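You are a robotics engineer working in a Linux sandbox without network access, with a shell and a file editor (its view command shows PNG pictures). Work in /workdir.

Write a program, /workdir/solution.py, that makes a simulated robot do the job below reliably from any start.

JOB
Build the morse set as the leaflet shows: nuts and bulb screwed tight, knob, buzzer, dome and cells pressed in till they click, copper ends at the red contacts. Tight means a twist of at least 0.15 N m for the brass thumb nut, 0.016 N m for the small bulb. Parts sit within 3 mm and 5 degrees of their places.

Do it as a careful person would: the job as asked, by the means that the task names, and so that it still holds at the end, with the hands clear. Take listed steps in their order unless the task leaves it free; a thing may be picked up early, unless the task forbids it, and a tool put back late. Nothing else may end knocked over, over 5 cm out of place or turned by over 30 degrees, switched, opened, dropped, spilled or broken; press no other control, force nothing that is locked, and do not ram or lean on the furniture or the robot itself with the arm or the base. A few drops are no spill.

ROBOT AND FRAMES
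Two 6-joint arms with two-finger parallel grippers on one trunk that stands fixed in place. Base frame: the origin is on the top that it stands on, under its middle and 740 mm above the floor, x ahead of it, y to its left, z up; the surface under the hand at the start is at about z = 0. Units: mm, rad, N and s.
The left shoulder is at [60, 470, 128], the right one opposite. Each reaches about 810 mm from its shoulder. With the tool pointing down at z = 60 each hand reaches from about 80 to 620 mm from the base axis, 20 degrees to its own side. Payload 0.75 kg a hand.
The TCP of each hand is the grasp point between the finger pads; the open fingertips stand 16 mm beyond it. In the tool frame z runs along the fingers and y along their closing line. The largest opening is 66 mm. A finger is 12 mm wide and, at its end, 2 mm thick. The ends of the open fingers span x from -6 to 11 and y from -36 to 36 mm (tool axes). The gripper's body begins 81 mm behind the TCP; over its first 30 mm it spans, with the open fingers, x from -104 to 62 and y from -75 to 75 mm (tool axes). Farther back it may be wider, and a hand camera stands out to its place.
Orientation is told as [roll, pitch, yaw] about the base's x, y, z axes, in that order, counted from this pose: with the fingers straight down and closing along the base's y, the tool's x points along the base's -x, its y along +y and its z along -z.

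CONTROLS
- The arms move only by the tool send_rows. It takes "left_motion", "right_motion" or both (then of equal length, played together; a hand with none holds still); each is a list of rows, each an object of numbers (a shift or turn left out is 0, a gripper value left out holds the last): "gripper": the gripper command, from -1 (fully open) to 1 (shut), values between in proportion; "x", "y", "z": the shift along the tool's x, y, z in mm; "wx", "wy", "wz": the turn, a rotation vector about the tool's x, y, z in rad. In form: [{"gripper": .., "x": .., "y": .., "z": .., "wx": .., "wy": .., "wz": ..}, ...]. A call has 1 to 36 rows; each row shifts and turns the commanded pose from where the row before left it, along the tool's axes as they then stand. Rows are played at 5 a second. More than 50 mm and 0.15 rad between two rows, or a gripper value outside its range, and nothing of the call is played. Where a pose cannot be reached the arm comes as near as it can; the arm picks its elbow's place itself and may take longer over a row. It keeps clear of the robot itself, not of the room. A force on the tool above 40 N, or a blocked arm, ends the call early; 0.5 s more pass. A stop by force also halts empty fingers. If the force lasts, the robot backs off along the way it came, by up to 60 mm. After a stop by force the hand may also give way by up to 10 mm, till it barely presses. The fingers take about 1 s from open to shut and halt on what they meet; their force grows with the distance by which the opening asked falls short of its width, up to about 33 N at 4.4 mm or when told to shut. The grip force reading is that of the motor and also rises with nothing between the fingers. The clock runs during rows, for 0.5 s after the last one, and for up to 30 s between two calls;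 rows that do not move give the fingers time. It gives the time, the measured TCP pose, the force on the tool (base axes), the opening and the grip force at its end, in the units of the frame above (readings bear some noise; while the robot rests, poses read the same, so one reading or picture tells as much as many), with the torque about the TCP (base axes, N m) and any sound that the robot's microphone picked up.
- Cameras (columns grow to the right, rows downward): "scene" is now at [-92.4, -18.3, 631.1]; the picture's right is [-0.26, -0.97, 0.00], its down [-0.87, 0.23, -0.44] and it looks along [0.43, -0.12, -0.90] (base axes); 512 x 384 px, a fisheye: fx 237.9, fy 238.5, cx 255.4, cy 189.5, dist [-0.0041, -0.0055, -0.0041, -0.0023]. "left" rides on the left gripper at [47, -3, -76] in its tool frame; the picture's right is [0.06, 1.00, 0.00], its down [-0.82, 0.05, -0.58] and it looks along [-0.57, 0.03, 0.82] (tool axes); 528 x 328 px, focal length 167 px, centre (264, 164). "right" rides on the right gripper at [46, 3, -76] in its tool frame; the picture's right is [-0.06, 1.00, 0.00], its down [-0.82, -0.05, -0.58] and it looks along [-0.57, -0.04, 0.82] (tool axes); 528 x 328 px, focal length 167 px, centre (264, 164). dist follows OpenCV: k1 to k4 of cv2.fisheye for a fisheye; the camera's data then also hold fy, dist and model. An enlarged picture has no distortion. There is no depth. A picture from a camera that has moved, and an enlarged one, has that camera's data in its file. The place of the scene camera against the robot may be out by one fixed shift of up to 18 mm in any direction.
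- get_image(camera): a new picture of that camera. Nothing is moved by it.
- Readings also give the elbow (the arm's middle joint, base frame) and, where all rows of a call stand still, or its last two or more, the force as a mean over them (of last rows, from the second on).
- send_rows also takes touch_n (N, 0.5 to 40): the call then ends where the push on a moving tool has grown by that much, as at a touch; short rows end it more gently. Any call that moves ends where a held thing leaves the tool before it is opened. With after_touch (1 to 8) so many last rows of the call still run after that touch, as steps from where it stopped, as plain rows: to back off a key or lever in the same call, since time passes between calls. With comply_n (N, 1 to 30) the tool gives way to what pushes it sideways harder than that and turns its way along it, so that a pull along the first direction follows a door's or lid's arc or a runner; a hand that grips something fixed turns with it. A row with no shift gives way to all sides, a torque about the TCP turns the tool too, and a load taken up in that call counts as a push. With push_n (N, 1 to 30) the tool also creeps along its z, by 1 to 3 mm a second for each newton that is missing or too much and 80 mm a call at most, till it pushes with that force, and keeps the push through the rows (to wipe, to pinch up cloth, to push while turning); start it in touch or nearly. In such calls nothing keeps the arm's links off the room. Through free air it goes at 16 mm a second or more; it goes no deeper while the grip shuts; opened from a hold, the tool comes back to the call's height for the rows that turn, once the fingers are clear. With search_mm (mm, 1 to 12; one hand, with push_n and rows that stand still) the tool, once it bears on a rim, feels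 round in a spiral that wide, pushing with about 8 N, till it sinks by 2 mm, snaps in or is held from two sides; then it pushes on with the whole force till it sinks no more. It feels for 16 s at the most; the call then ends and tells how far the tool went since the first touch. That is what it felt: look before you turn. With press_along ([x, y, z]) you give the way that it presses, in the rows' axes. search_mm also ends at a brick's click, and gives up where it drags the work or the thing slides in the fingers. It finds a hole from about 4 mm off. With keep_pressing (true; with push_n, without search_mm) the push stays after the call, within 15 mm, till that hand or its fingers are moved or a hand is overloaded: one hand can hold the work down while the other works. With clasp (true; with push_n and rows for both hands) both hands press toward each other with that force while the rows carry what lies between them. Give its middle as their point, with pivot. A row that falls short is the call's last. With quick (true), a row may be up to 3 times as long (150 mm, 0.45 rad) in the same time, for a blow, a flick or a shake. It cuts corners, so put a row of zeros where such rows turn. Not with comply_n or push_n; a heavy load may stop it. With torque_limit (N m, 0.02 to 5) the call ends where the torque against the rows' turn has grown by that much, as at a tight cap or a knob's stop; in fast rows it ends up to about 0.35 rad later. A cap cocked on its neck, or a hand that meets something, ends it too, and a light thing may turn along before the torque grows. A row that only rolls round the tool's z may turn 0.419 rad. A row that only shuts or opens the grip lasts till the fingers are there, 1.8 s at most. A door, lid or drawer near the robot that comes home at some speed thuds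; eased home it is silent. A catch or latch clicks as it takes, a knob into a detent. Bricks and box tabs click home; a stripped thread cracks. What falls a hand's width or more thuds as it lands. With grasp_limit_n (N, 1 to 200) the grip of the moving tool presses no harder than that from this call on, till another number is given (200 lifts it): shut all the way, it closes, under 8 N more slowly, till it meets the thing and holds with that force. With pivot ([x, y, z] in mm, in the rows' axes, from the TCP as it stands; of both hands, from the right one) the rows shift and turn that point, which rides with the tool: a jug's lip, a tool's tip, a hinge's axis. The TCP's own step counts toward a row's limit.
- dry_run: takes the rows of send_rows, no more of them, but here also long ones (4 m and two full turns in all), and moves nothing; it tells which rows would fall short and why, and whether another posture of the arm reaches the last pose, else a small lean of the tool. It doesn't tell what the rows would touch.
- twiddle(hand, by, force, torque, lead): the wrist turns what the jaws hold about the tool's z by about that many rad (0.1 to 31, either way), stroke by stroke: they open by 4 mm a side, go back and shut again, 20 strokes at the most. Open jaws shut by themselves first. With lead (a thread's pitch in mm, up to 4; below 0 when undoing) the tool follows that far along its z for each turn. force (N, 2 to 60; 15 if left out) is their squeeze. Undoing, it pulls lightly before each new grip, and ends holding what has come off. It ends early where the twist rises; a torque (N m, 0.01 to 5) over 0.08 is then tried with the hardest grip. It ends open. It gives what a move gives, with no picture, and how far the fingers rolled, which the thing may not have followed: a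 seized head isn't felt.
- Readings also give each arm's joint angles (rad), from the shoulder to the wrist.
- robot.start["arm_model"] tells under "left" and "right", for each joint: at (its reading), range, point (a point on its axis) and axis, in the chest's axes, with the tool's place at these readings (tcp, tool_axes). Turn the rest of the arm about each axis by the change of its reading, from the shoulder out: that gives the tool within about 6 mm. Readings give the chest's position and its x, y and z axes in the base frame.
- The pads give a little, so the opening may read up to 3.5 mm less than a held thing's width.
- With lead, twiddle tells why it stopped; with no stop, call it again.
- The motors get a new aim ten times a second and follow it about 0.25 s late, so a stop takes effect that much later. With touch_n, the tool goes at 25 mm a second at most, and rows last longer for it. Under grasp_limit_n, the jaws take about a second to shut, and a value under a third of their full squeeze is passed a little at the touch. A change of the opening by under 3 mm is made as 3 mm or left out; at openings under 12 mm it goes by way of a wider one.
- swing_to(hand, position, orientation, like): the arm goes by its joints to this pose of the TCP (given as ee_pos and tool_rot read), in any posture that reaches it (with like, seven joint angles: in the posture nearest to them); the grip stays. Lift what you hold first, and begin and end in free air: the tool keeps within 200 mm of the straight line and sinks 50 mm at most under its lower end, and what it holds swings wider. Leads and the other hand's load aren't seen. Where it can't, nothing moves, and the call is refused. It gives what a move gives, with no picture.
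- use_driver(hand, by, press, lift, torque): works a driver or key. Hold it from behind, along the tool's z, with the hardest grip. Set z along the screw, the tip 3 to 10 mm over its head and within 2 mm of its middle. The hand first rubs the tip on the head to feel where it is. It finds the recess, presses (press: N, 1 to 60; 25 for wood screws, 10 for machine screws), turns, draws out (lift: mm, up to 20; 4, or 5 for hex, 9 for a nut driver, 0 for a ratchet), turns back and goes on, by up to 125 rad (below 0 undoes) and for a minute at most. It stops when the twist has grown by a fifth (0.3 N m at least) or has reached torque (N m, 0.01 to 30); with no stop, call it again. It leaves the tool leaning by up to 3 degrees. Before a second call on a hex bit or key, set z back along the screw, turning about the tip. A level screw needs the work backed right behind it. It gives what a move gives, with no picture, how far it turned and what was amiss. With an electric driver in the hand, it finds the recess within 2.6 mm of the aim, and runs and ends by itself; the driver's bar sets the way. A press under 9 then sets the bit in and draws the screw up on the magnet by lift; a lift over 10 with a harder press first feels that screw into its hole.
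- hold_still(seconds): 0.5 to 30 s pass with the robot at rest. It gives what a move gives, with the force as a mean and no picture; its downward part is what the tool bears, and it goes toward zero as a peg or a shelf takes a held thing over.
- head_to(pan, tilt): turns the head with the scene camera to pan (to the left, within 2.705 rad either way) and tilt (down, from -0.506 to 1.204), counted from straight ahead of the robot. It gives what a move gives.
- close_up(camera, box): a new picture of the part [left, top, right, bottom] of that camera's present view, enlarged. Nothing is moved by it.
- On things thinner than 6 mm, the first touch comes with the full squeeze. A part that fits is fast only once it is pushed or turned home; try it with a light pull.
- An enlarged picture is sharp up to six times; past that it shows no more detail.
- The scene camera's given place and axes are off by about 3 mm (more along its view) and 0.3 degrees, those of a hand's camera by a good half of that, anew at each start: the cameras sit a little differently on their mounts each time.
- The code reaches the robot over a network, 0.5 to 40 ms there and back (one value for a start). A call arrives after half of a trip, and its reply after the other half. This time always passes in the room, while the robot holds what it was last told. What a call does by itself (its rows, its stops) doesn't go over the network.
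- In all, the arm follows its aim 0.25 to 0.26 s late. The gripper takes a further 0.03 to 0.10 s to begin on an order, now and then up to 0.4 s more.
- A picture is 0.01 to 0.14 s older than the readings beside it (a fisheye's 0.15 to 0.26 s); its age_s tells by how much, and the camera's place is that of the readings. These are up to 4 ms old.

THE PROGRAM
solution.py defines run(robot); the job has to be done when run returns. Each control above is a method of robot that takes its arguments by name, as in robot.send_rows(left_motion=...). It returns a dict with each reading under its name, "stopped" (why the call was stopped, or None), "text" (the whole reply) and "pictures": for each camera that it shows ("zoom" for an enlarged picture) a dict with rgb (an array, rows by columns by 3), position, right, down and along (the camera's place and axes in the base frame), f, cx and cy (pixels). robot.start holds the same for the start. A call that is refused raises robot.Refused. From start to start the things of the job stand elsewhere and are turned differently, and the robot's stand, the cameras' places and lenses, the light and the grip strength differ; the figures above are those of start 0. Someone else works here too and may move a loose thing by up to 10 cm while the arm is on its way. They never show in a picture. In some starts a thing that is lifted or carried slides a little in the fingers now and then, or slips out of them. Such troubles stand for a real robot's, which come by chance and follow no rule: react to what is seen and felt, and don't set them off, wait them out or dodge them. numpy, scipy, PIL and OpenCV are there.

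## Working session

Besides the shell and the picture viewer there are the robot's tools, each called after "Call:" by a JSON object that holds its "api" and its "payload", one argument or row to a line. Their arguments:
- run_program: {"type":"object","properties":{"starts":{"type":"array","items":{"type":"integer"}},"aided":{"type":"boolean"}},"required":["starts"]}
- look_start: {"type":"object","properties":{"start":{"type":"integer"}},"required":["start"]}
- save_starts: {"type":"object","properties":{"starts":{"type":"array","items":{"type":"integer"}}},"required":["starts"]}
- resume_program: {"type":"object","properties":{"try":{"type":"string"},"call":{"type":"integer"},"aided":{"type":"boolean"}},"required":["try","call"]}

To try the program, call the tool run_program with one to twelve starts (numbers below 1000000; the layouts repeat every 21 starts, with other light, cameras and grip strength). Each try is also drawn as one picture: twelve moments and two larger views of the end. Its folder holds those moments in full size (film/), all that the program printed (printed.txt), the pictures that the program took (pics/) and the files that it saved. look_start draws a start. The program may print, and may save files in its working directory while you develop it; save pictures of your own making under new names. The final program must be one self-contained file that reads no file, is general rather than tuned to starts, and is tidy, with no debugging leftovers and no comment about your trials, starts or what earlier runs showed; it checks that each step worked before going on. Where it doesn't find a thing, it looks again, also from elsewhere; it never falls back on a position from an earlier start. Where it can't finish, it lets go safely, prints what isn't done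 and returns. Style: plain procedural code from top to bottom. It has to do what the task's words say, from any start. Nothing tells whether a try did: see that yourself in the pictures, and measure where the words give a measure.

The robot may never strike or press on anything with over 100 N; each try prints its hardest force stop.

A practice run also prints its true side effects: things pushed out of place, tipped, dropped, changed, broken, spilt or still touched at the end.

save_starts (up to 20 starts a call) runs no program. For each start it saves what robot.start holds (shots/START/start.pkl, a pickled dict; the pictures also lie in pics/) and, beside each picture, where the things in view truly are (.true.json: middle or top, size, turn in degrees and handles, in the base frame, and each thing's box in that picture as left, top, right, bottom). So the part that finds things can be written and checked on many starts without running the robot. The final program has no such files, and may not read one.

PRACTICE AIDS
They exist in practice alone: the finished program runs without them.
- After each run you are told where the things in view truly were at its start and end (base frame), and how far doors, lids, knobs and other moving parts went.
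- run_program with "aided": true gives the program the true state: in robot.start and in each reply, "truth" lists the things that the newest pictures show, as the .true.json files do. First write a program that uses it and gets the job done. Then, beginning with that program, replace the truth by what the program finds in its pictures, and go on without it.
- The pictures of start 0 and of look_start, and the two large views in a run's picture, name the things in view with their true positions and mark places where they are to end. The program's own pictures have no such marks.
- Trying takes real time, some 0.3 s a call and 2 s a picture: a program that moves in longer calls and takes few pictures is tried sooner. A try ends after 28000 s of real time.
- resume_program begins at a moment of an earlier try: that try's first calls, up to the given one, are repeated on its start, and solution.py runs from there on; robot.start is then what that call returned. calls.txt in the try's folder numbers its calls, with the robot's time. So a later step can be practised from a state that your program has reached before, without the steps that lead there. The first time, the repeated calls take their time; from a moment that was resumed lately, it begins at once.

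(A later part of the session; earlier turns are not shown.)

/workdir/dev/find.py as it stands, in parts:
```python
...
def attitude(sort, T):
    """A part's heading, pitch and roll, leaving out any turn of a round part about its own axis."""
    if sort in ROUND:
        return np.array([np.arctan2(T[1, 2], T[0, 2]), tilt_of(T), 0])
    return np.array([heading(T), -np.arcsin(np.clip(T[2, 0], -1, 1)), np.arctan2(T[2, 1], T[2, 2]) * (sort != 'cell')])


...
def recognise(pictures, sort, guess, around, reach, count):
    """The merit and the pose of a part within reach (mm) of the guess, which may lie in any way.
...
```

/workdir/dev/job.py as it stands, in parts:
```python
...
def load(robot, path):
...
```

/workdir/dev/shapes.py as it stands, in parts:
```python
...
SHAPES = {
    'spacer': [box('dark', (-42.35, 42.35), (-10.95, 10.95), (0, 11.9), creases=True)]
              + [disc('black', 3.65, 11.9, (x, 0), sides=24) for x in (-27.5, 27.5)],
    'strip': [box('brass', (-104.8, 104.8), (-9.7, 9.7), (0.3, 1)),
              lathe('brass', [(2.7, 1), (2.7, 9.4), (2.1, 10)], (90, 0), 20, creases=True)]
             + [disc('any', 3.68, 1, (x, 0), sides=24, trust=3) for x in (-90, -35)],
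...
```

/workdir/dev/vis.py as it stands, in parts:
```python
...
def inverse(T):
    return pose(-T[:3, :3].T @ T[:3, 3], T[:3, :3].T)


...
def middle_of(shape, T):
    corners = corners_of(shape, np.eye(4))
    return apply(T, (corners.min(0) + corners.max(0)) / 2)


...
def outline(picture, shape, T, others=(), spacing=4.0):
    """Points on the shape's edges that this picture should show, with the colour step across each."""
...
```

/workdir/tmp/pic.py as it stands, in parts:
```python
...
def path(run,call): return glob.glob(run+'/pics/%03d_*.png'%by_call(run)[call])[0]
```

```bash
cd /workdir && sed -n 1,290p dev/job.py
```

```text
from plan import *

# ---------------------------------------------------------------- getting ready


def survey(arms, fallen=None, pan=0.0):
    """Finds the board and the loose parts anew, with both arms out of the way; parts of one kind may have fallen."""
    robot, scene = arms[0]['robot'], arms[0]['scene']
    for arm in arms:
        park(arm)
    pictures = scene_pictures(robot, pan)
    for p in pictures: snap('scene', p)  # DEV
    if not find_board(scene, pictures):
        raise Trouble('the board is not in sight')
    wanted = [kind(name) for name in SEATS if name not in scene['fitted']][any(arm['held'] for arm in arms):]
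    scene['loose'] = []
    find_parts(scene, pictures, [sort for sort in wanted if sort != fallen], False)
    find_parts(scene, pictures, [sort for sort in wanted if sort == fallen], True)


def calibrate(arm):
    """Learns the arm's errors from views of the board with the hand turned four ways."""
    side, seen = 1 if arm['hand'] == 'left' else -1, 0
    for x, y, z, yaw in ((-40, 0, 20, 0), (-30, 10, 10, -1.4), (-40, 30, 10, 1.2), (20, 20, 2, -2.4)):
        spot = apply(board_pose(arm['scene']['place']), (x * side, y, safe_height(arm) + z))
        path = route(arm, pointing_down(spot, yaw * side))
        if path is not None:
            follow(arm, path, 66)
            if seen:
                seen += look_at_board(arm, [photograph(arm)], (0.1, 0.05)) is not None
            elif find_mount(arm):
                seen += look_at_board(arm, [photograph(arm)], (0.5, 0.2), 30) is not None
    if seen < 2:
        raise Trouble('the hand does not see the board')
    arm['calibrated'] = True


def take_over(arms, arm):
    for other in arms:
        if other is not arm:
            park(other)
    if not arm['calibrated']:
        calibrate(arm)


# ---------------------------------------------------------------- taking a part

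SEARCH_SPOTS = [(x, y) for y in (0, 220, -220) for x in (230, 110)] + [(330, 420), (330, -420)]


def look_down_on(arms, views, points):
    """A picture of these points from the hand that gets best to one of the views (each a cost and a pose); or None."""
    fingers, around = finger_shape(66), obstacles(arms[0]['scene'])
    options = [(cost + awkwardness(arm, T, fingers, around, 0, TIGHT), arm, T) for arm in arms for cost, T in views]
    for cost, arm, T in sorted(options, key=lambda option: option[0]):
        if cost < np.inf and workable(arms, arm, T, 2):
            take_over(arms, arm)
            travel(arm, T, 66)
            return {**photograph(arm, points, 38), 'pose': camera_at(arm)}
    return None


def inspect(arms, thing):
    """Looks closely at how a part lies that may have fallen; False if it is not there."""
    sort, guess = thing['kind'], thing['pose']
    shape = SHAPES[sort]
    size = np.ptp(corners_of(shape, np.eye(4)), axis=0).max()
    views = [(size / 50 * abs(np.cos(turn)) + back / 20,
              pointing_down(middle_of(shape, guess) + (-back, 0, 57 + size / 2), heading(guess) + turn))
             for turn in np.arange(8) * np.pi / 4 for back in (0, 40)]
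    picture = look_down_on(arms, views, corners_of(shape, guess))
    if picture is None:
        return False
    merit, T = recognise([picture], sort, guess, obstacles(arms[0]['scene'], thing), 14, 8)
    import pickle; pickle.dump((picture, sort, guess, obstacles(arms[0]['scene'], thing)), open('inspect%d.pkl' % CALLS[0], 'wb'))  # DEV
    note('INSPECT', sort, merit, middle_of(shape, T), np.degrees(attitude(sort, T)))
    snap('inspect', picture, [(shape, inverse(picture['pose']) @ T)])
    thing['fallen'] = tilt_of(T) > 0.04
    thing['pose'] = T if thing['fallen'] else pose(T[:3, 3], (0, 0, heading(T)))
    return merit > 0.35


def forget(scene, thing):
    scene['loose'] = [other for other in scene['loose'] if other is not thing]


def seek(arms, sort, thoroughly):
    """A loose part of this kind. One that the head has not shown is sought with the hands' cameras."""
    scene = arms[0]['scene']
    for spot in [None] + SEARCH_SPOTS * thoroughly:
        if spot is not None:
            views = [(0, pointing_down((spot[0] - back, spot[1], 190), yaw)) for yaw in (0, -0.8, 0.8) for back in (30, -30)]
            picture = look_down_on(arms, views, [(spot[0] + x, spot[1] + y, 0) for x in (-60, 60) for y in (-90, 90)])
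            if picture is not None:
                find_parts(scene, [picture], [sort], True)
        for thing in sorted(scene['loose'], key=lambda t: np.linalg.norm(t['pose'][:2, 3] - scene['place'][:2])):
            if thing['kind'] == sort:
                if not thing['fallen'] or inspect(arms, thing):
                    return thing
                forget(scene, thing)
    raise Trouble('no %s is in sight' % sort)


def locate(arm, thing, search):
    """Measures where a loose part lies; tells how far that is from where it was thought to be."""
    sort, guess = thing['kind'], thing['pose']
    askew = thing['fallen'] or tilt_of(hand_pose(arm), -UP) > 0.1
    height, tilt = (2, 2) if askew else (0.5, 0.3)
    spread = level_scatter(SHAPES[sort], guess, (2 + search, 2 + search, height), (tilt, tilt, 2 + search / 6))
    picture = photograph(arm, corners_of(SHAPES[sort], guess), 8 + 1.2 * search)
    T, share = look_at_part(arm, [picture], sort, guess, spread, obstacles(arm['scene'], thing), search)
    if share < 0.5:
        raise Trouble('the %s is not where it was' % sort)
    step = gap(guess, T) * (1, 1, askew, askew and sort != 'cell', askew, sort not in ROUND)
    thing['pose'] = nudged(guess, step)
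    return np.linalg.norm(step[:3])


def holds(arm):
    return abs(arm['width'] - arm['errand']['grip']['width']) < 3


def check_grip(arm):
    if not holds(arm):
        name, arm['held'] = arm['held'][0], None
        raise Trouble('the %s is not in the fingers' % kind(name))


def measure_held(arm, pictures, around, loosely):
    """Measures how the part sits in the fingers, where it may have slid or tilted."""
    name, held = arm['held']
    tips = pose((3, 0, 16))
    about_tips = carried(inverse(tips) @ held)

    def fit(tilt, mm, degrees, reaches, penalty):
        guess = hand_pose(arm) @ nudged(tips, (0, 0, 0, 0, tilt, 0)) @ inverse(tips) @ held
        spread = about_tips @ scatter(mm, degrees) @ about_tips.T
        T, share = look_at_part(arm, pictures, name, guess, spread, around, 6 * bool(tilt), reaches)
        return share - penalty, T

    fits, slid = [fit(0, (0.5, 0.25, 0.3), (0.3, 0.4, 0.3), (1, 0.6, 0.5), 0)], ((2, 0.3, 2), (0.4, 4, 0.4), (3, 2, 1, 0.6, 0.6))
    if loosely:
        fits.append(fit(0, *slid, 0.03))
        if max(share for share, _ in fits) < 0.57:
            fits += [fit(tilt, *slid, 0.1) for tilt in (-0.45, -0.3, -0.15, 0.15, 0.3, 0.45)]
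    share, T = max(fits, key=lambda found: found[0])
    if share < 0.5:
        raise Trouble('the %s does not sit in the fingers as it should' % kind(name))
    arm['held'] = name, inverse(hand_pose(arm)) @ T
    note('  held', arm['held'][1][:3, 3], np.degrees(Rotation.from_matrix(arm['held'][1][:3, :3] @ DOWN).as_euler('xyz')))


def close_on(arm, name, T):
    """Lowers the open fingers around the part that lies at this pose, and shuts them."""
    grip = arm['errand']['grip']['pose']
    target = T @ grip
    move(arm, (raised(target, 19), 2), (target, 2))
    home_in(arm, target, 1.2, 1.2, 4)
    if np.hypot(*miss(arm, target)) > 3.6:
        raise Trouble('the fingers do not get down around the %s' % kind(name))
    relax(arm)
    held = inverse(hand_pose(arm)) @ T
    set_fingers(arm, 0, grasp_limit_n=PARTS[kind(name)]['squeeze'])
    held[1, 3] = inverse(grip)[1, 3]
    arm['held'] = name, held
    check_grip(arm)


def fetch(arms, name, attempt):
    """Picks up a loose part of this kind; gives the arm that holds it."""
    thing = seek(arms, kind(name), attempt > 0)
    for _ in range(4):
        arm, errand = plan_errand(arms, name, thing, attempt)
        take_over(arms, arm)
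        travel(arm, raised(thing['pose'] @ errand['grip']['pose'], 55), 66)
        if locate(arm, thing, 25) < 15:
            break
    else:
        raise Trouble('the %s does not stay put' % kind(name))
    move(arm, (raised(thing['pose'] @ errand['grip']['pose'], 22), 10), opening=errand['grip']['open'])
    locate(arm, thing, 3)
    arm['errand'], arm['clicked'] = errand, False
    close_on(arm, name, thing['pose'])
    forget(arm['scene'], thing)
    here = hand_pose(arm)
    move(arm, (raised(here, 18), 2.5), (raised(here, max(30, safe_height(arm, here) - here[2, 3])), 10))
    check_grip(arm)
    return arm


# ---------------------------------------------------------------- fitting a part


def sight(arm, seat, loosely=False):
    """Measures the board and the held part; gives the seat's pose."""
    check_grip(arm)
    name, held = arm['held']
    shape, scene = SHAPES[kind(name)], arm['scene']
    both = np.r_[corners_of(shape, hand_pose(arm) @ held), corners_of(shape, board_pose(scene['place']) @ seat)]
    pictures = [photograph(arm), photograph(arm, both)]
    board = track_board(arm, pictures)
    measure_held(arm, pictures, [(assembly(scene), board)], loosely)
    note('  off seat', gap(board @ seat, hand_pose(arm) @ arm['held'][1]) * [1, 1, 1, 57.3, 57.3, 57.3])
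    return board @ seat


def holding_at(arm, T, height):
    """The hand's pose that has the held part so far above this pose."""
    return raised(T @ inverse(arm['held'][1]), height)


def way_in(sort):
    """The steps into the seat, as shifts along the part and heights.

    A cell first lowers its flat end between the walls, using the room beside its nub, and then slides back."""
    entry, stop = PARTS[sort]['entry'], PARTS[sort]['stop']
    if sort == 'cell':
        return [[(1, entry + 2.5), (1, 12)], [(-0.4, 11.5), (0, stop)]]
    return [[(0, entry + 2.5), (0, max(entry - 6, stop))]] + [[(0, stop)]] * (entry - 6 > stop)


def lower(arm, goal, steps):
    """Lowers the held part step by step; False if something holds it up."""
    for legs in steps:
        targets = [holding_at(arm, goal @ pose((shift, 0, 0)), height) for shift, height in legs]
        move(arm, *[(target, 1.4) for target in targets])
        if miss(arm, targets[-1])[1] > 3.5:
            return False
    return True


def put_on(arm, name):
    """Brings the held part over its seat and lowers it, each try a little farther aside; gives the seat's pose."""
    errand, steps = arm['errand'], way_in(kind(name))
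    seat, hover, stop = errand['seat'], steps[0][0][1] + 3.5, steps[-1][-1][1]
    travel(arm, holding_at(arm, board_pose(arm['scene']['place']) @ seat, hover + 7))
    for _ in range(6):
        aside = pose(rotation=(0, 0, 2.4 * errand['misses']))[:3, 0] * min(1.2, 0.15 * errand['misses'])
        goal = pose(aside) @ sight(arm, seat, True)
        move(arm, (holding_at(arm, goal @ pose((steps[0][0][0], 0, 0)), hover), 1.5))
        goal = pose(aside) @ sight(arm, seat)
        if lower(arm, goal, steps):
            goal = sight(arm, seat, True)
            off = (hand_pose(arm) @ arm['held'][1] - goal)[:3, 3]
            if np.hypot(*off[:2]) < 2 and off[2] < stop + 2.5:
                return goal
        errand['misses'] += 1
        move(arm, (holding_at(arm, goal, hover + 6), 2.5))
    raise Trouble('the %s does not go on' % kind(name))


def let_go(arm, opening):
    relax(arm)
    set_fingers(arm, opening)
    arm['held'] = None
    move(arm, (hand_pose(arm) @ pose((0, 0, -24)), 4))


def set_down(arm, T):
    """Lays the held part down loosely at this pose. A leaning hand is less exact, so it first sights the board."""
    errand, thing = arm['errand'], arm['errand']['thing']
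    spot = inverse(board_pose(arm['scene']['place'])) @ T
    travel(arm, holding_at(arm, T, 16))
    if tilt_of(hand_pose(arm), -UP) > 0.3 and np.hypot(*spot[:2, 3]) < 80:
        T = sight(arm, spot, True)
    plainly = lower(arm, T, [[(0, 6)], [(0, 0)]]) and errand['usual']
    let_go(arm, errand['grip']['open'])
    thing.update(relayed=abs(tilt_of(T) - tilt_of(thing['pose'])) < 0.25, fallen=not plainly, pose=T)
    arm['scene']['loose'].append(thing)
    arm['errand'] = None


def press_home(arm, goal):
    name, target = arm['held'][0], holding_at(arm, goal, 0)
    for force in (5, 10, 16, 22, 28):
        if not arm['clicked']:
            press(arm, target, force)
    if not arm['clicked']:
        arm['held'] = None
        raise Trouble('the %s does not click in' % kind(name))


def look_at_fitted(arm, name, seat, height):
    """The seat's pose, and the step from it to the part (None if unseen), which should stand so high above it."""
    shape, scene = SHAPES[kind(name)], arm['scene']
    above = raised(seat, height)
    pictures = [photograph(arm), photograph(arm, corners_of(shape, board_pose(scene['place']) @ above), 14)]
    board = track_board(arm, pictures, [(shape, above)])
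    T, share = look_at_part(arm, pictures, name, board @ above, scatter((1.5, 1.5, 2), 1.5), [(assembly(scene), board)])
    note('  fitted', gap(board @ seat, T) * [1, 1, 1, 57.3, 57.3, 57.3])
```

```bash
cd /workdir && sed -n 290,530p dev/job.py
```

```text
    note('  fitted', gap(board @ seat, T) * [1, 1, 1, 57.3, 57.3, 57.3])
    return board @ seat, gap(board @ seat, T) if share > 0.55 else None


# ---------------------------------------------------------------- screwing a part down


def stroke_range(arm):
    """The yaws between which the hand can roll here, from counterclockwise to clockwise."""
    yaw, limits = yaw_of(hand_pose(arm)), []
    for way in (1, -1):
        for limit in way * np.arange(2.4, -1, -0.4):
            path = [arm['joints'] + arm['spin'] * angle for angle in np.linspace(0, yaw - limit, 8)]
            if abs(path[-1][5]) < 2.9 and dry_run(arm, path):
                limits.append(limit)
                break
    if len(limits) < 2 or limits[0] - limits[1] < 0.7:
        raise Trouble('the hand has no room to turn')
    note('strokes', yaw, limits)
    return limits


def regrip(arm, name, height, yaw, aside):
    """Opens, rolls back, looks, and brings the open fingers around the part again; gives its axis and its height."""
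    part = PARTS[kind(name)]
    relax(arm)
    roll(arm, yaw_of(hand_pose(arm)) - yaw, 0.4, part['width'] + 11)
    settle_aim(arm)
    goal, off = look_at_fitted(arm, name, SEATS[name], max(0, height - 0.5))
    if off is None:
        raise Trouble('the %s is not in its place' % kind(name))
    home_in(arm, pointing_down(goal[:3, 3] + (part['tips'] - 0.5) * UP, yaw) @ pose((-aside, 0, -16)), 0.9, 1.3)
    return goal[:3, 3], off[2]


def stroke(arm, angle, rate, axis, home):
    """Shuts the fingers and turns; a little off the axis, which works against the creeping of the light board."""
    free = roll(arm, angle, rate, 0, axis + np.clip((home - axis) / 6, -0.6, 0.6), torque_limit=0.11)
    note('  stroke', 'twist', twist(arm), free, arm['scene']['place'])
    return free


def screw_nut(arm, name, height, first, last, home):
    """Runs the nut down until it resists, then tightens it in small steps until the wrist feels enough twist."""
    for _ in range(int(70 / (first - last)) + 2):
        axis, height = regrip(arm, name, height, first, 1)
        if stroke(arm, first - last, 0.25 if height > 2.5 else 0.13, axis, home) and twist(arm) < 0.17:
            continue
        axis, height = regrip(arm, name, height, min(first, last + 2), 3.5)
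        if height < 2.5:
            set_fingers(arm, 0)
            press(arm, hand_pose(arm), 6)
            for _ in range(8):
                roll(arm, 0.08, 0.1, about=axis)
                note('    twist', twist(arm), arm['width'], arm['reading'][arm['hand'] + '_moment'])
                if twist(arm) > NUT_TWIST:
                    return
    raise Trouble('the nut does not get tight')


def screw_bulb(arm, name, height, first, last, home):
    """Turns the bulb with a light grip until it is down and the fingers slide on the glass."""
    heights, stiff = [height], False
    for _ in range(int(40 / (first - last)) + 3):
        axis, height = regrip(arm, name, heights[-1], first, 1.5)
        earlier = heights[max(0, len(heights) - int(np.ceil(3 / (first - last))))]
        if stiff and height < 2.8 and earlier - height < 0.35:
            return
        heights.append(height)
        stiff = not stroke(arm, first - last, 0.25, axis, home) or twist(arm) > BULB_TWIST
    raise Trouble('the bulb does not get tight')


def screw_home(arm, goal):
    name, held = arm['held']
    height = (hand_pose(arm) @ held - goal)[2, 3]
    first, last = stroke_range(arm)
    if height > 3:
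        press(arm, holding_at(arm, goal, min(height, PARTS[kind(name)]['stop'])), 2)
        roll(arm, yaw_of(hand_pose(arm)) - last, 0.2, about=goal[:3, 3])
    arm['held'] = None
    (screw_bulb if name == 'bulb' else screw_nut)(arm, name, height, first, last, goal[:3, 3])


# ---------------------------------------------------------------- the job

ATTEMPTS = 6


def retake(arm, name):
    """Takes hold of a part again that was left on its seat; gives the seat's pose, or None if it is not there."""
    errand, stop = arm['errand'], PARTS[kind(name)]['stop']
    above = raised(board_pose(arm['scene']['place']) @ errand['seat'] @ errand['grip']['pose'], stop + 22)
    travel(arm, above, errand['grip']['open'])
    for height in (0, stop):
        goal, off = look_at_fitted(arm, name, errand['seat'], height)
        if off is not None and np.hypot(*off[:2]) < 2.5 and np.abs(off[3:]).max() < 0.07:
            close_on(arm, name, goal @ pose(off[:3]))
            return goal
    arm['errand'] = None
    return None


def leave_standing(arms, arm, name):
    """Lets go of a part on its seat, for a hand to take it again from straight above."""
    thing = {'kind': kind(name), 'pose': hand_pose(arm) @ arm['held'][1]}
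    let_go(arm, arm['errand']['grip']['open'])
    arm['errand'] = None
    arm, errand = plan_errand(arms, name, thing, 0)
    take_over(arms, arm)
    arm['errand'] = errand


def bring(arms, name, attempt):
    """Gets the part onto its seat, by way of a waiting place if need be; gives the arm that holds it, and the seat."""
    for _ in range(7):
        arm = next((arm for arm in arms if arm['errand']), None) or fetch(arms, name, attempt)
        if arm['held'] and not arm['errand']['direct']:
            set_down(arm, board_pose(arm['scene']['place']) @ arm['errand']['seat'])
            continue
        goal = put_on(arm, name) if arm['held'] else retake(arm, name)
        if goal is not None:
            if PARTS[kind(name)]['fix'] != 'screw' or tilt_of(hand_pose(arm), -UP) < 0.12:
                return arm, goal
            leave_standing(arms, arm, name)
    raise Trouble('no hand can bring the %s to its place' % kind(name))


def fit_part(arms, name, attempt):
    part, scene = PARTS[kind(name)], arms[0]['scene']
    if name == 'knob' and not any(arm['errand'] for arm in arms):
        measure_strip(arms, arms[0])
    arm, goal = bring(arms, name, attempt)
    if part['fix'] == 'press':
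        press_home(arm, goal)
    if part['fix'] == 'screw':
        screw_home(arm, goal)
    let_go(arm, part['open'])
    seat = arm['errand']['seat']
    _, off = look_at_fitted(arm, name, seat, 0)
    if off is None or np.hypot(*off[:2]) > 2.9 or abs(off[2]) > 4.5 or np.abs(off[3:]).max() > 0.08:
        raise Trouble('the %s does not sit right' % kind(name))
    scene['fitted'][name], arm['errand'] = placed(SHAPES[kind(name)], seat, 0.4), None
    scene['loose'] = [t for t in scene['loose'] if np.linalg.norm((t['pose'] - goal)[:2, 3]) > 15]


def measure_strip(arms, arm):
    """Measures how the nuts have clamped the strip, whose holes have some play; the knob's seat goes with it."""
    scene, seat = arm['scene'], SEATS['strip']
    take_over(arms, arm)
    travel(arm, pointing_down(apply(board_pose(scene['place']), (5, 0, safe_height(arm)))), 66)
    pictures = [photograph(arm), photograph(arm, corners_of(SHAPES['strip'], board_pose(scene['place']) @ seat))]
    board = track_board(arm, pictures)
    about_studs = carried(inverse(SEATS['spacer']) @ seat)
    spread = about_studs @ scatter((0.6, 0.6, 0.3), (0.1, 0.2, 1.0)) @ about_studs.T
    T, share = look_at_part(arm, pictures, 'strip', board @ seat, spread, [(assembly(scene, 'strip'), board)])
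    if share > 0.55:
        seat = nudged(seat, gap(board @ seat, T) * (1, 1, 0, 0, 0, 1))
        scene['fitted']['strip'] = placed(SHAPES['strip'], seat, 1.0)
        scene['seats']['knob'] = seat @ inverse(SEATS['strip']) @ SEATS['knob']
        note('KNOB SEAT', scene['seats']['knob'][:3, 3])


def back_off(arms, patience):
    """Frees the hands after a trouble. A held part stays in the fingers, unless it has had too many setbacks."""
    for arm in arms:
        after_stop(arm)
        if arm['held'] and holds(arm):
            arm['errand']['setbacks'] += 1
            if arm['errand']['setbacks'] > patience:
                set_down(arm, arm['errand']['thing']['pose'])
            continue
        arm['held'] = None
        if arm['errand'] and not arm['errand']['direct']:
            arm['errand'] = None
        if hand_pose(arm)[2, 3] < safe_height(arm):
            let_go(arm, min(66, arm['width'] + 14))


def run(robot):
    scene = {'place': np.array([170.0, 0, -np.pi / 2]), 'leaflet': pose((400, 0, 0)), 'trays': [], 'loose': [],
             'fitted': {}, 'seats': dict(SEATS)}
    arms = [new_arm(robot, hand, scene) for hand in HANDS]
    build(arms)


def build(arms):
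    scene = arms[0]['scene']
    for name in SEATS:
        if name in scene['fitted']: continue  # DEV
        dump(arms, name)  # DEV
        for attempt in range(ATTEMPTS):
            try:
                if attempt:
                    back_off(arms, 2)
                    survey(arms, kind(name), 0.2 * (attempt % 3 - 1))
                elif not scene['loose']:
                    survey(arms)
                fit_part(arms, name, attempt)
                break
            except (Trouble, arms[0]['robot'].Refused, np.linalg.LinAlgError) as trouble:
                print('%s: %s' % (name, trouble))
                note('TROUBLE', name, trouble, 'call', CALLS[0])
        else:
            break
    finish(arms)


def finish(arms):
    """Lets go, takes the hands away, and tells what is left to do."""
    try:
        back_off(arms, 0)
        for arm in arms:
            park(arm)
    except Trouble as trouble:
        print('The hands are not parked: %s' % trouble)
    left = [name for name in SEATS if name not in arms[0]['scene']['fitted']]
    print('Not done: ' + ', '.join(left) if left else 'The morse set is built.')


# DEV
def dump(arms, tag):
    import pickle
    pickle.dump([{k: v for k, v in a.items() if k not in ('robot', 'reading')} | {'calls': CALLS[0]} for a in arms], open(tag.replace(' ', '') + '.pkl', 'wb'))
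    note('STEP', tag, 'call', CALLS[0], 'time', arms[0]['reading']['time'], arms[1]['reading']['time'])
def load(robot, path):
    import pickle
    arms = pickle.load(open(path, 'rb'))
    for a in arms: a['robot'] = robot; a['reading'] = {'time': 0}; a.setdefault('errand', None)
    CALLS[0] = arms[0].get('calls', 88)
    sc = arms[0]['scene']
    sc['trays'] = [(KEY_TRAY if len(t) == len(KEY_TRAY) else LAMP_TRAY, T) for t, T in sc['trays']]
    for t in sc['loose']: t.setdefault('fallen', False)
    return arms
# END
```

```bash
cd /workdir && ls runs/050_start7 runs/050_start10 && tmp/ev.sh 050_start7 | head -50; cat tmp/ev.sh tmp/slip.sh tmp/p1.py
```

```text
runs/050_start10:
calls.txt
film
film.png
inspect161.pkl
inspect198.pkl
inspect268.pkl
inspect438.pkl
inspect459.pkl
inspect480.pkl
inspect68.pkl
inspect90.pkl
knob.pkl
knob_.pkl
leads.txt
log.txt
nut1.pkl
nut1_.pkl
pics
printed.txt
snap
solution.py
spacer.pkl
spacer_.pkl
strip.pkl
strip_.pkl

runs/050_start7:
calls.txt
film
film.png
inspect171.pkl
inspect70.pkl
inspect95.pkl
leads.txt
log.txt
pics
printed.txt
snap
solution.py
spacer.pkl
spacer_.pkl
strip.pkl
strip_.pkl
== 050_start7
PLAN spacer left direct True 18 yaw [1.43,-84.13] tilt [0,0] grip [0,0,6] 20
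TRUTH spacer [119.0,31.0,24] yaw -20 tilt 0
STEP spacer_ call 57 time 90.2 84.3
INSPECT spacer 0.721 [121.09,32,23] [-19,-0,-0]
PLAN spacer left relay 0 False 6 yaw [-19.77,-53.76] tilt [0,0] grip [-25,0,9] 20
INSPECT spacer 0.873 [170.54,-39,23] [-53,-0,-0]
PLAN spacer left direct True 18 yaw [126.1,-83.76] tilt [0,0] grip [0,0,6] 20
PLAN strip left direct True 18 yaw [1.35,-83.73] tilt [0,0] grip [-6,0,-4] 18
TRUTH strip [154.0,123.0,23] yaw 86 tilt 0
STEP strip_ call 159 time 272.6 266.3
INSPECT strip 0.738 [155.64,129,23] [-94,-5,0]
PLAN strip left direct True 18 yaw [-94.78,-83.77] tilt [5,0] grip [-6,0,-4] 18
TROUBLE strip the strip does not go on call 229
TRUTH strip [300.0,480.0,220] yaw 180 tilt 30
TROUBLE strip the strip does not sit in the fingers as it should call 247
TRUTH strip [299.0,479.0,221] yaw 180 tilt 30
TROUBLE strip the strip does not sit in the fingers as it should call 272
#!/bin/bash
# ev.sh RUN: events of a drop test
for d in /workdir/runs/$1*; do echo "== $(basename $d)"; grep "^PLAN\|^TROUBLE\|^TRUTH\|^INSPECT\|REFUSED\|refused\|^STEP.*_" $d/log.txt | grep -v "forced drop" | sed 's/, /,/g; s/\.[0-9]*//3g' | cut -c1-${2:-160}; done
#!/bin/bash
# slip.sh SEED 'ORDER expr' 'DROPS expr'
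python /workdir/dev/build.py dev >/dev/null
cat /workdir/tmp/x_slip.py >> /workdir/solution.py
echo "SEED = $1; ORDER = $2; DROPS = ${3:-ORDER}" >> /workdir/solution.py
# offline planner: p1.py RUN name [inspect index]
import sys,glob,pickle,os,time; sys.path[:0]=['/workdir/dev','/workdir/tmp']; os.chdir('/workdir/tmp')
from job import *
import plan, arm as A
def setup(run,name,k=0):
    run=glob.glob('/workdir/runs/'+run)[0]; sort=kind(name)
    arms=load(None,run+'/%s_.pkl'%name.replace(' ','')); sc=arms[0]['scene']
    fs=[f for f in sorted(glob.glob(run+'/inspect*.pkl'),key=lambda f:int(f.split('inspect')[1][:-4])) if pickle.load(open(f,'rb'))[1]==sort]
    p,_,guess,around=pickle.load(open(fs[k],'rb'))
    m,T=recognise([p],sort,guess,around,14,8)
    sc['loose']=[t for t in sc['loose'] if t['kind']!=sort]
    thing={'kind':sort,'pose':T,'fallen':True}; sc['loose'].append(thing)
    print(sort,m,middle_of(SHAPES[sort],T).round(1),np.degrees(attitude(sort,T)).round())
    return arms,thing
plan.workable=lambda *a: True
plan.note=lambda *a: print(*[np.round(x,1) if isinstance(x,np.ndarray) else x for x in a])
if __name__=='__main__':
    arms,thing=setup(sys.argv[1],sys.argv[2],int(sys.argv[3]) if len(sys.argv)>3 else 0); sort=thing['kind']
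    around=obstacles(arms[0]['scene'],thing); rows=[]
    for g in grips_for(sort,False,11):
        for T in ways_to_lie(sort,[thing['pose']],g):
            H=T@g['pose']; f=finger_shape(g['open'])
            rows.append((clearance([(f+GRIPPER_BODY,H)],around),clearance([(f,H)],around),np.degrees(tilt_of(H,-UP)),np.degrees(yaw_of(H)),*apply(g['pose'],(PARTS[sort]['aside'],0,13)),g['width'],*[awkwardness(a,H,f,[],0,TIGHT) for a in arms]))
    np.set_printoptions(suppress=True,linewidth=150)
    print('room fingers tilt yaw point width awk'); print(np.array(sorted(rows,reverse=True))[:int(os.environ.get('N',14))].round(1))
    t=time.time()
    try: plan_errand(arms,sys.argv[2],thing,1)
    except Trouble as e: print(e)
    print('%.1f s'%(time.time()-t))
```

```bash
cd /workdir && cat tmp/d2.py; ls tmp/*.py tmp/*.sh; ls runs/0{48,49,50}*/inspect*.pkl
```

```text
# hand-camera recognise on the dropped parts
import sys,glob,pickle,os,time; sys.path[:0]=['/workdir/dev','/workdir/tmp']; os.chdir('/workdir/tmp')
from job import *
from f5 import NAMES
from multiprocessing import Pool
SORT={v:k for k,v in NAMES.items()}
only=sys.argv[1].split(',') if len(sys.argv)>1 else list(NAMES)
def one(a):
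    f,i=a; d=pickle.load(open(f,'rb')); l=d['looks'][i]; t=l['truth']; sort=SORT[t['name']]; shape=SHAPES[sort]
    p=l['picture']; p['pose']=l['camera']; sc=d['scene']; sc['loose']=[]
    around=obstacles(sc)+[(finger_shape(l['width']),l['camera']@inverse(l['mount']))]
    yaw=np.radians(t['yaw']+(90 if sort=='cell' else 0)+3)
    guess=pose(np.array(t['centre'])+(3,-3,2),(0,0,yaw))@pose(-middle_of(shape,np.eye(4)))
    t0=time.time(); m,T=recognise([p],sort,guess,around,14,8); dt=time.time()-t0
    tilt=np.degrees(np.arccos(np.clip(T[2,2],-1,1))); e=middle_of(shape,T)-t['centre']
    im=cv2.resize(p['rgb'],None,fx=1.5,fy=1.5,interpolation=cv2.INTER_CUBIC); tc=inverse(p['pose'])
    for q in outline(p,shape,tc@T,[(b,tc@U) for b,U in around])['pixels']:
        x,y=(q*1.5).astype(int); im[y,x]=(0,255,0); im[y,x+1]=(0,255,0)
    c=(project(p,apply(tc,t['centre']))*1.5).astype(int); h=220 if sort in('spacer','strip') else 130 if sort in ('cell','dome') else 110
    im=cv2.resize(cv2.getRectSubPix(im,(2*h,2*h),(float(c[0]),float(c[1]))),(220,220),interpolation=cv2.INTER_AREA)
    tag='%s.%d'%(f.split('start')[1].split('/')[0],i)
    cv2.putText(im,'%s %d/%d %.2f'%(tag,tilt,t['tilt'],m),(2,14),0,.5,(255,255,0),1)
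    return sort,tag,m,tilt,t['tilt'],e,dt,im
jobs=[]
for f in sorted(glob.glob('/workdir/runs/047_*/drop.pkl')):
    jobs+=[(f,i) for i,l in enumerate(pickle.load(open(f,'rb'))['looks']) if SORT[l['truth']['name']] in only]
R=sorted(Pool(2).map(one,jobs),key=lambda r:r[0]); last=None; ims=[]
for sort,tag,m,tilt,tt,e,dt,im in R:
    if sort!=last: print('\n'+sort,'%.1fs'%dt,end=': '); last=sort
    print('%s %.2f %d/%d(%.0f,%.0f,%.0f)'%(tag,m,tilt,tt,*e),end=' | ')
    if abs(tilt-tt*(sort!="cell"))>8: ims.append(im[...,::-1])
print()
while len(ims)%6: ims.append(0*ims[0])
cv2.imwrite('a.png',np.vstack([np.hstack(ims[i:i+6]) for i in range(0,len(ims),6)]))
tmp/b1.py
tmp/d1.py
tmp/d2.py
tmp/d3.py
tmp/d4.py
tmp/d5.py
tmp/e1.py
tmp/e2.py
tmp/e3.py
tmp/e4.py
tmp/e48.py
tmp/e49.py
tmp/e5.py
tmp/e6.py
tmp/ed.py
tmp/ev.sh
tmp/f1.py
tmp/f2.py
tmp/f3.py
tmp/f4.py
tmp/f5.py
tmp/f6.py
tmp/g1.py
tmp/i1.py
tmp/k1.py
tmp/k2.py
tmp/k3.py
tmp/ld.py
tmp/ld2.py
tmp/ld3.py
tmp/lg.sh
tmp/mont.py
tmp/ortho.py
tmp/p1.py
tmp/p2.py
tmp/pic.py
tmp/res.sh
tmp/show.py
tmp/slip.sh
tmp/sn.py
tmp/sum.sh
tmp/tr.py
tmp/tr.sh
tmp/x_drop.py
tmp/x_slip.py
runs/049_start5/inspect113.pkl
runs/049_start5/inspect167.pkl
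runs/049_start5/inspect197.pkl
runs/049_start5/inspect369.pkl
runs/049_start5/inspect394.pkl
runs/049_start5/inspect89.pkl
runs/049_start6/inspect127.pkl
runs/049_start6/inspect168.pkl
runs/049_start6/inspect226.pkl
runs/049_start6/inspect242.pkl
runs/049_start6/inspect68.pkl
runs/049_start8/inspect107.pkl
runs/049_start8/inspect133.pkl
runs/049_start8/inspect143.pkl
runs/049_start8/inspect212.pkl
runs/049_start8/inspect228.pkl
runs/049_start8/inspect279.pkl
runs/049_start8/inspect311.pkl
runs/049_start8/inspect326.pkl
runs/049_start8/inspect357.pkl
runs/049_start8/inspect86.pkl
runs/050_start10/inspect161.pkl
runs/050_start10/inspect198.pkl
runs/050_start10/inspect268.pkl
runs/050_start10/inspect438.pkl
runs/050_start10/inspect459.pkl
runs/050_start10/inspect480.pkl
runs/050_start10/inspect68.pkl
runs/050_start10/inspect90.pkl
runs/050_start7/inspect171.pkl
runs/050_start7/inspect70.pkl
runs/050_start7/inspect95.pkl
runs/050_start9/inspect115.pkl
runs/050_start9/inspect204.pkl
runs/050_start9/inspect229.pkl
runs/050_start9/inspect304.pkl
runs/050_start9/inspect474.pkl
runs/050_start9/inspect523.pkl
runs/050_start9/inspect71.pklls: cannot access 'runs/048*/inspect*.pkl': No such file or directory
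```

```bash
cd /workdir && cat > tmp/s1.py <<'EOF'
# all inspect pickles of one sort: recognise, draw
import sys,glob,pickle,os,time; sys.path[:0]=['/workdir/dev','/workdir/tmp']; os.chdir('/workdir/tmp')
from job import *
from multiprocessing import Pool
def one(f):
    p,sort,guess,around=pickle.load(open(f,'rb')); shape=SHAPES[sort]
    m,T=recognise([p],sort,guess,around,14,8)
    im=p['rgb'].copy(); tc=inverse(p['pose'])
    for q in outline(p,shape,tc@T,[(b,tc@U) for b,U in around])['pixels']:
        x,y=q.astype(int); im[y,x]=(0,255,0)
    cv2.putText(im,'%s %.2f'%(f[14:],m),(2,14),0,.5,(255,255,0),1)
    print(f[14:],round(m,2),middle_of(shape,T).round(1),np.degrees(attitude(sort,T)).round(),im.shape)
    return cv2.resize(im,(528,328))[...,::-1]
fs=[f for f in sorted(glob.glob('/workdir/runs/%s/inspect*.pkl'%sys.argv[1])) if pickle.load(open(f,'rb'))[1] in sys.argv[2].split(',')]
ims=Pool(2).map(one,fs)
while len(ims)%2: ims.append(0*ims[0])
cv2.imwrite('a.png',np.vstack([np.hstack(ims[i:i+2]) for i in range(0,len(ims),2)]))
EOF
OMP_NUM_THREADS=1 python tmp/s1.py '0*' strip
```

```text
050_start10/inspect198.pkl 0.37 [180.7 277.8  21.4] [-1.  0.  0.] (328, 528, 3)
050_start7/inspect171.pkl 0.74 [155.6 129.3  23.7] [-95.  -5.   0.] (328, 528, 3)
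050_start9/inspect229.pkl 0.37 [169.5 268.5  21.3] [0. 0. 0.] (328, 528, 3)
```

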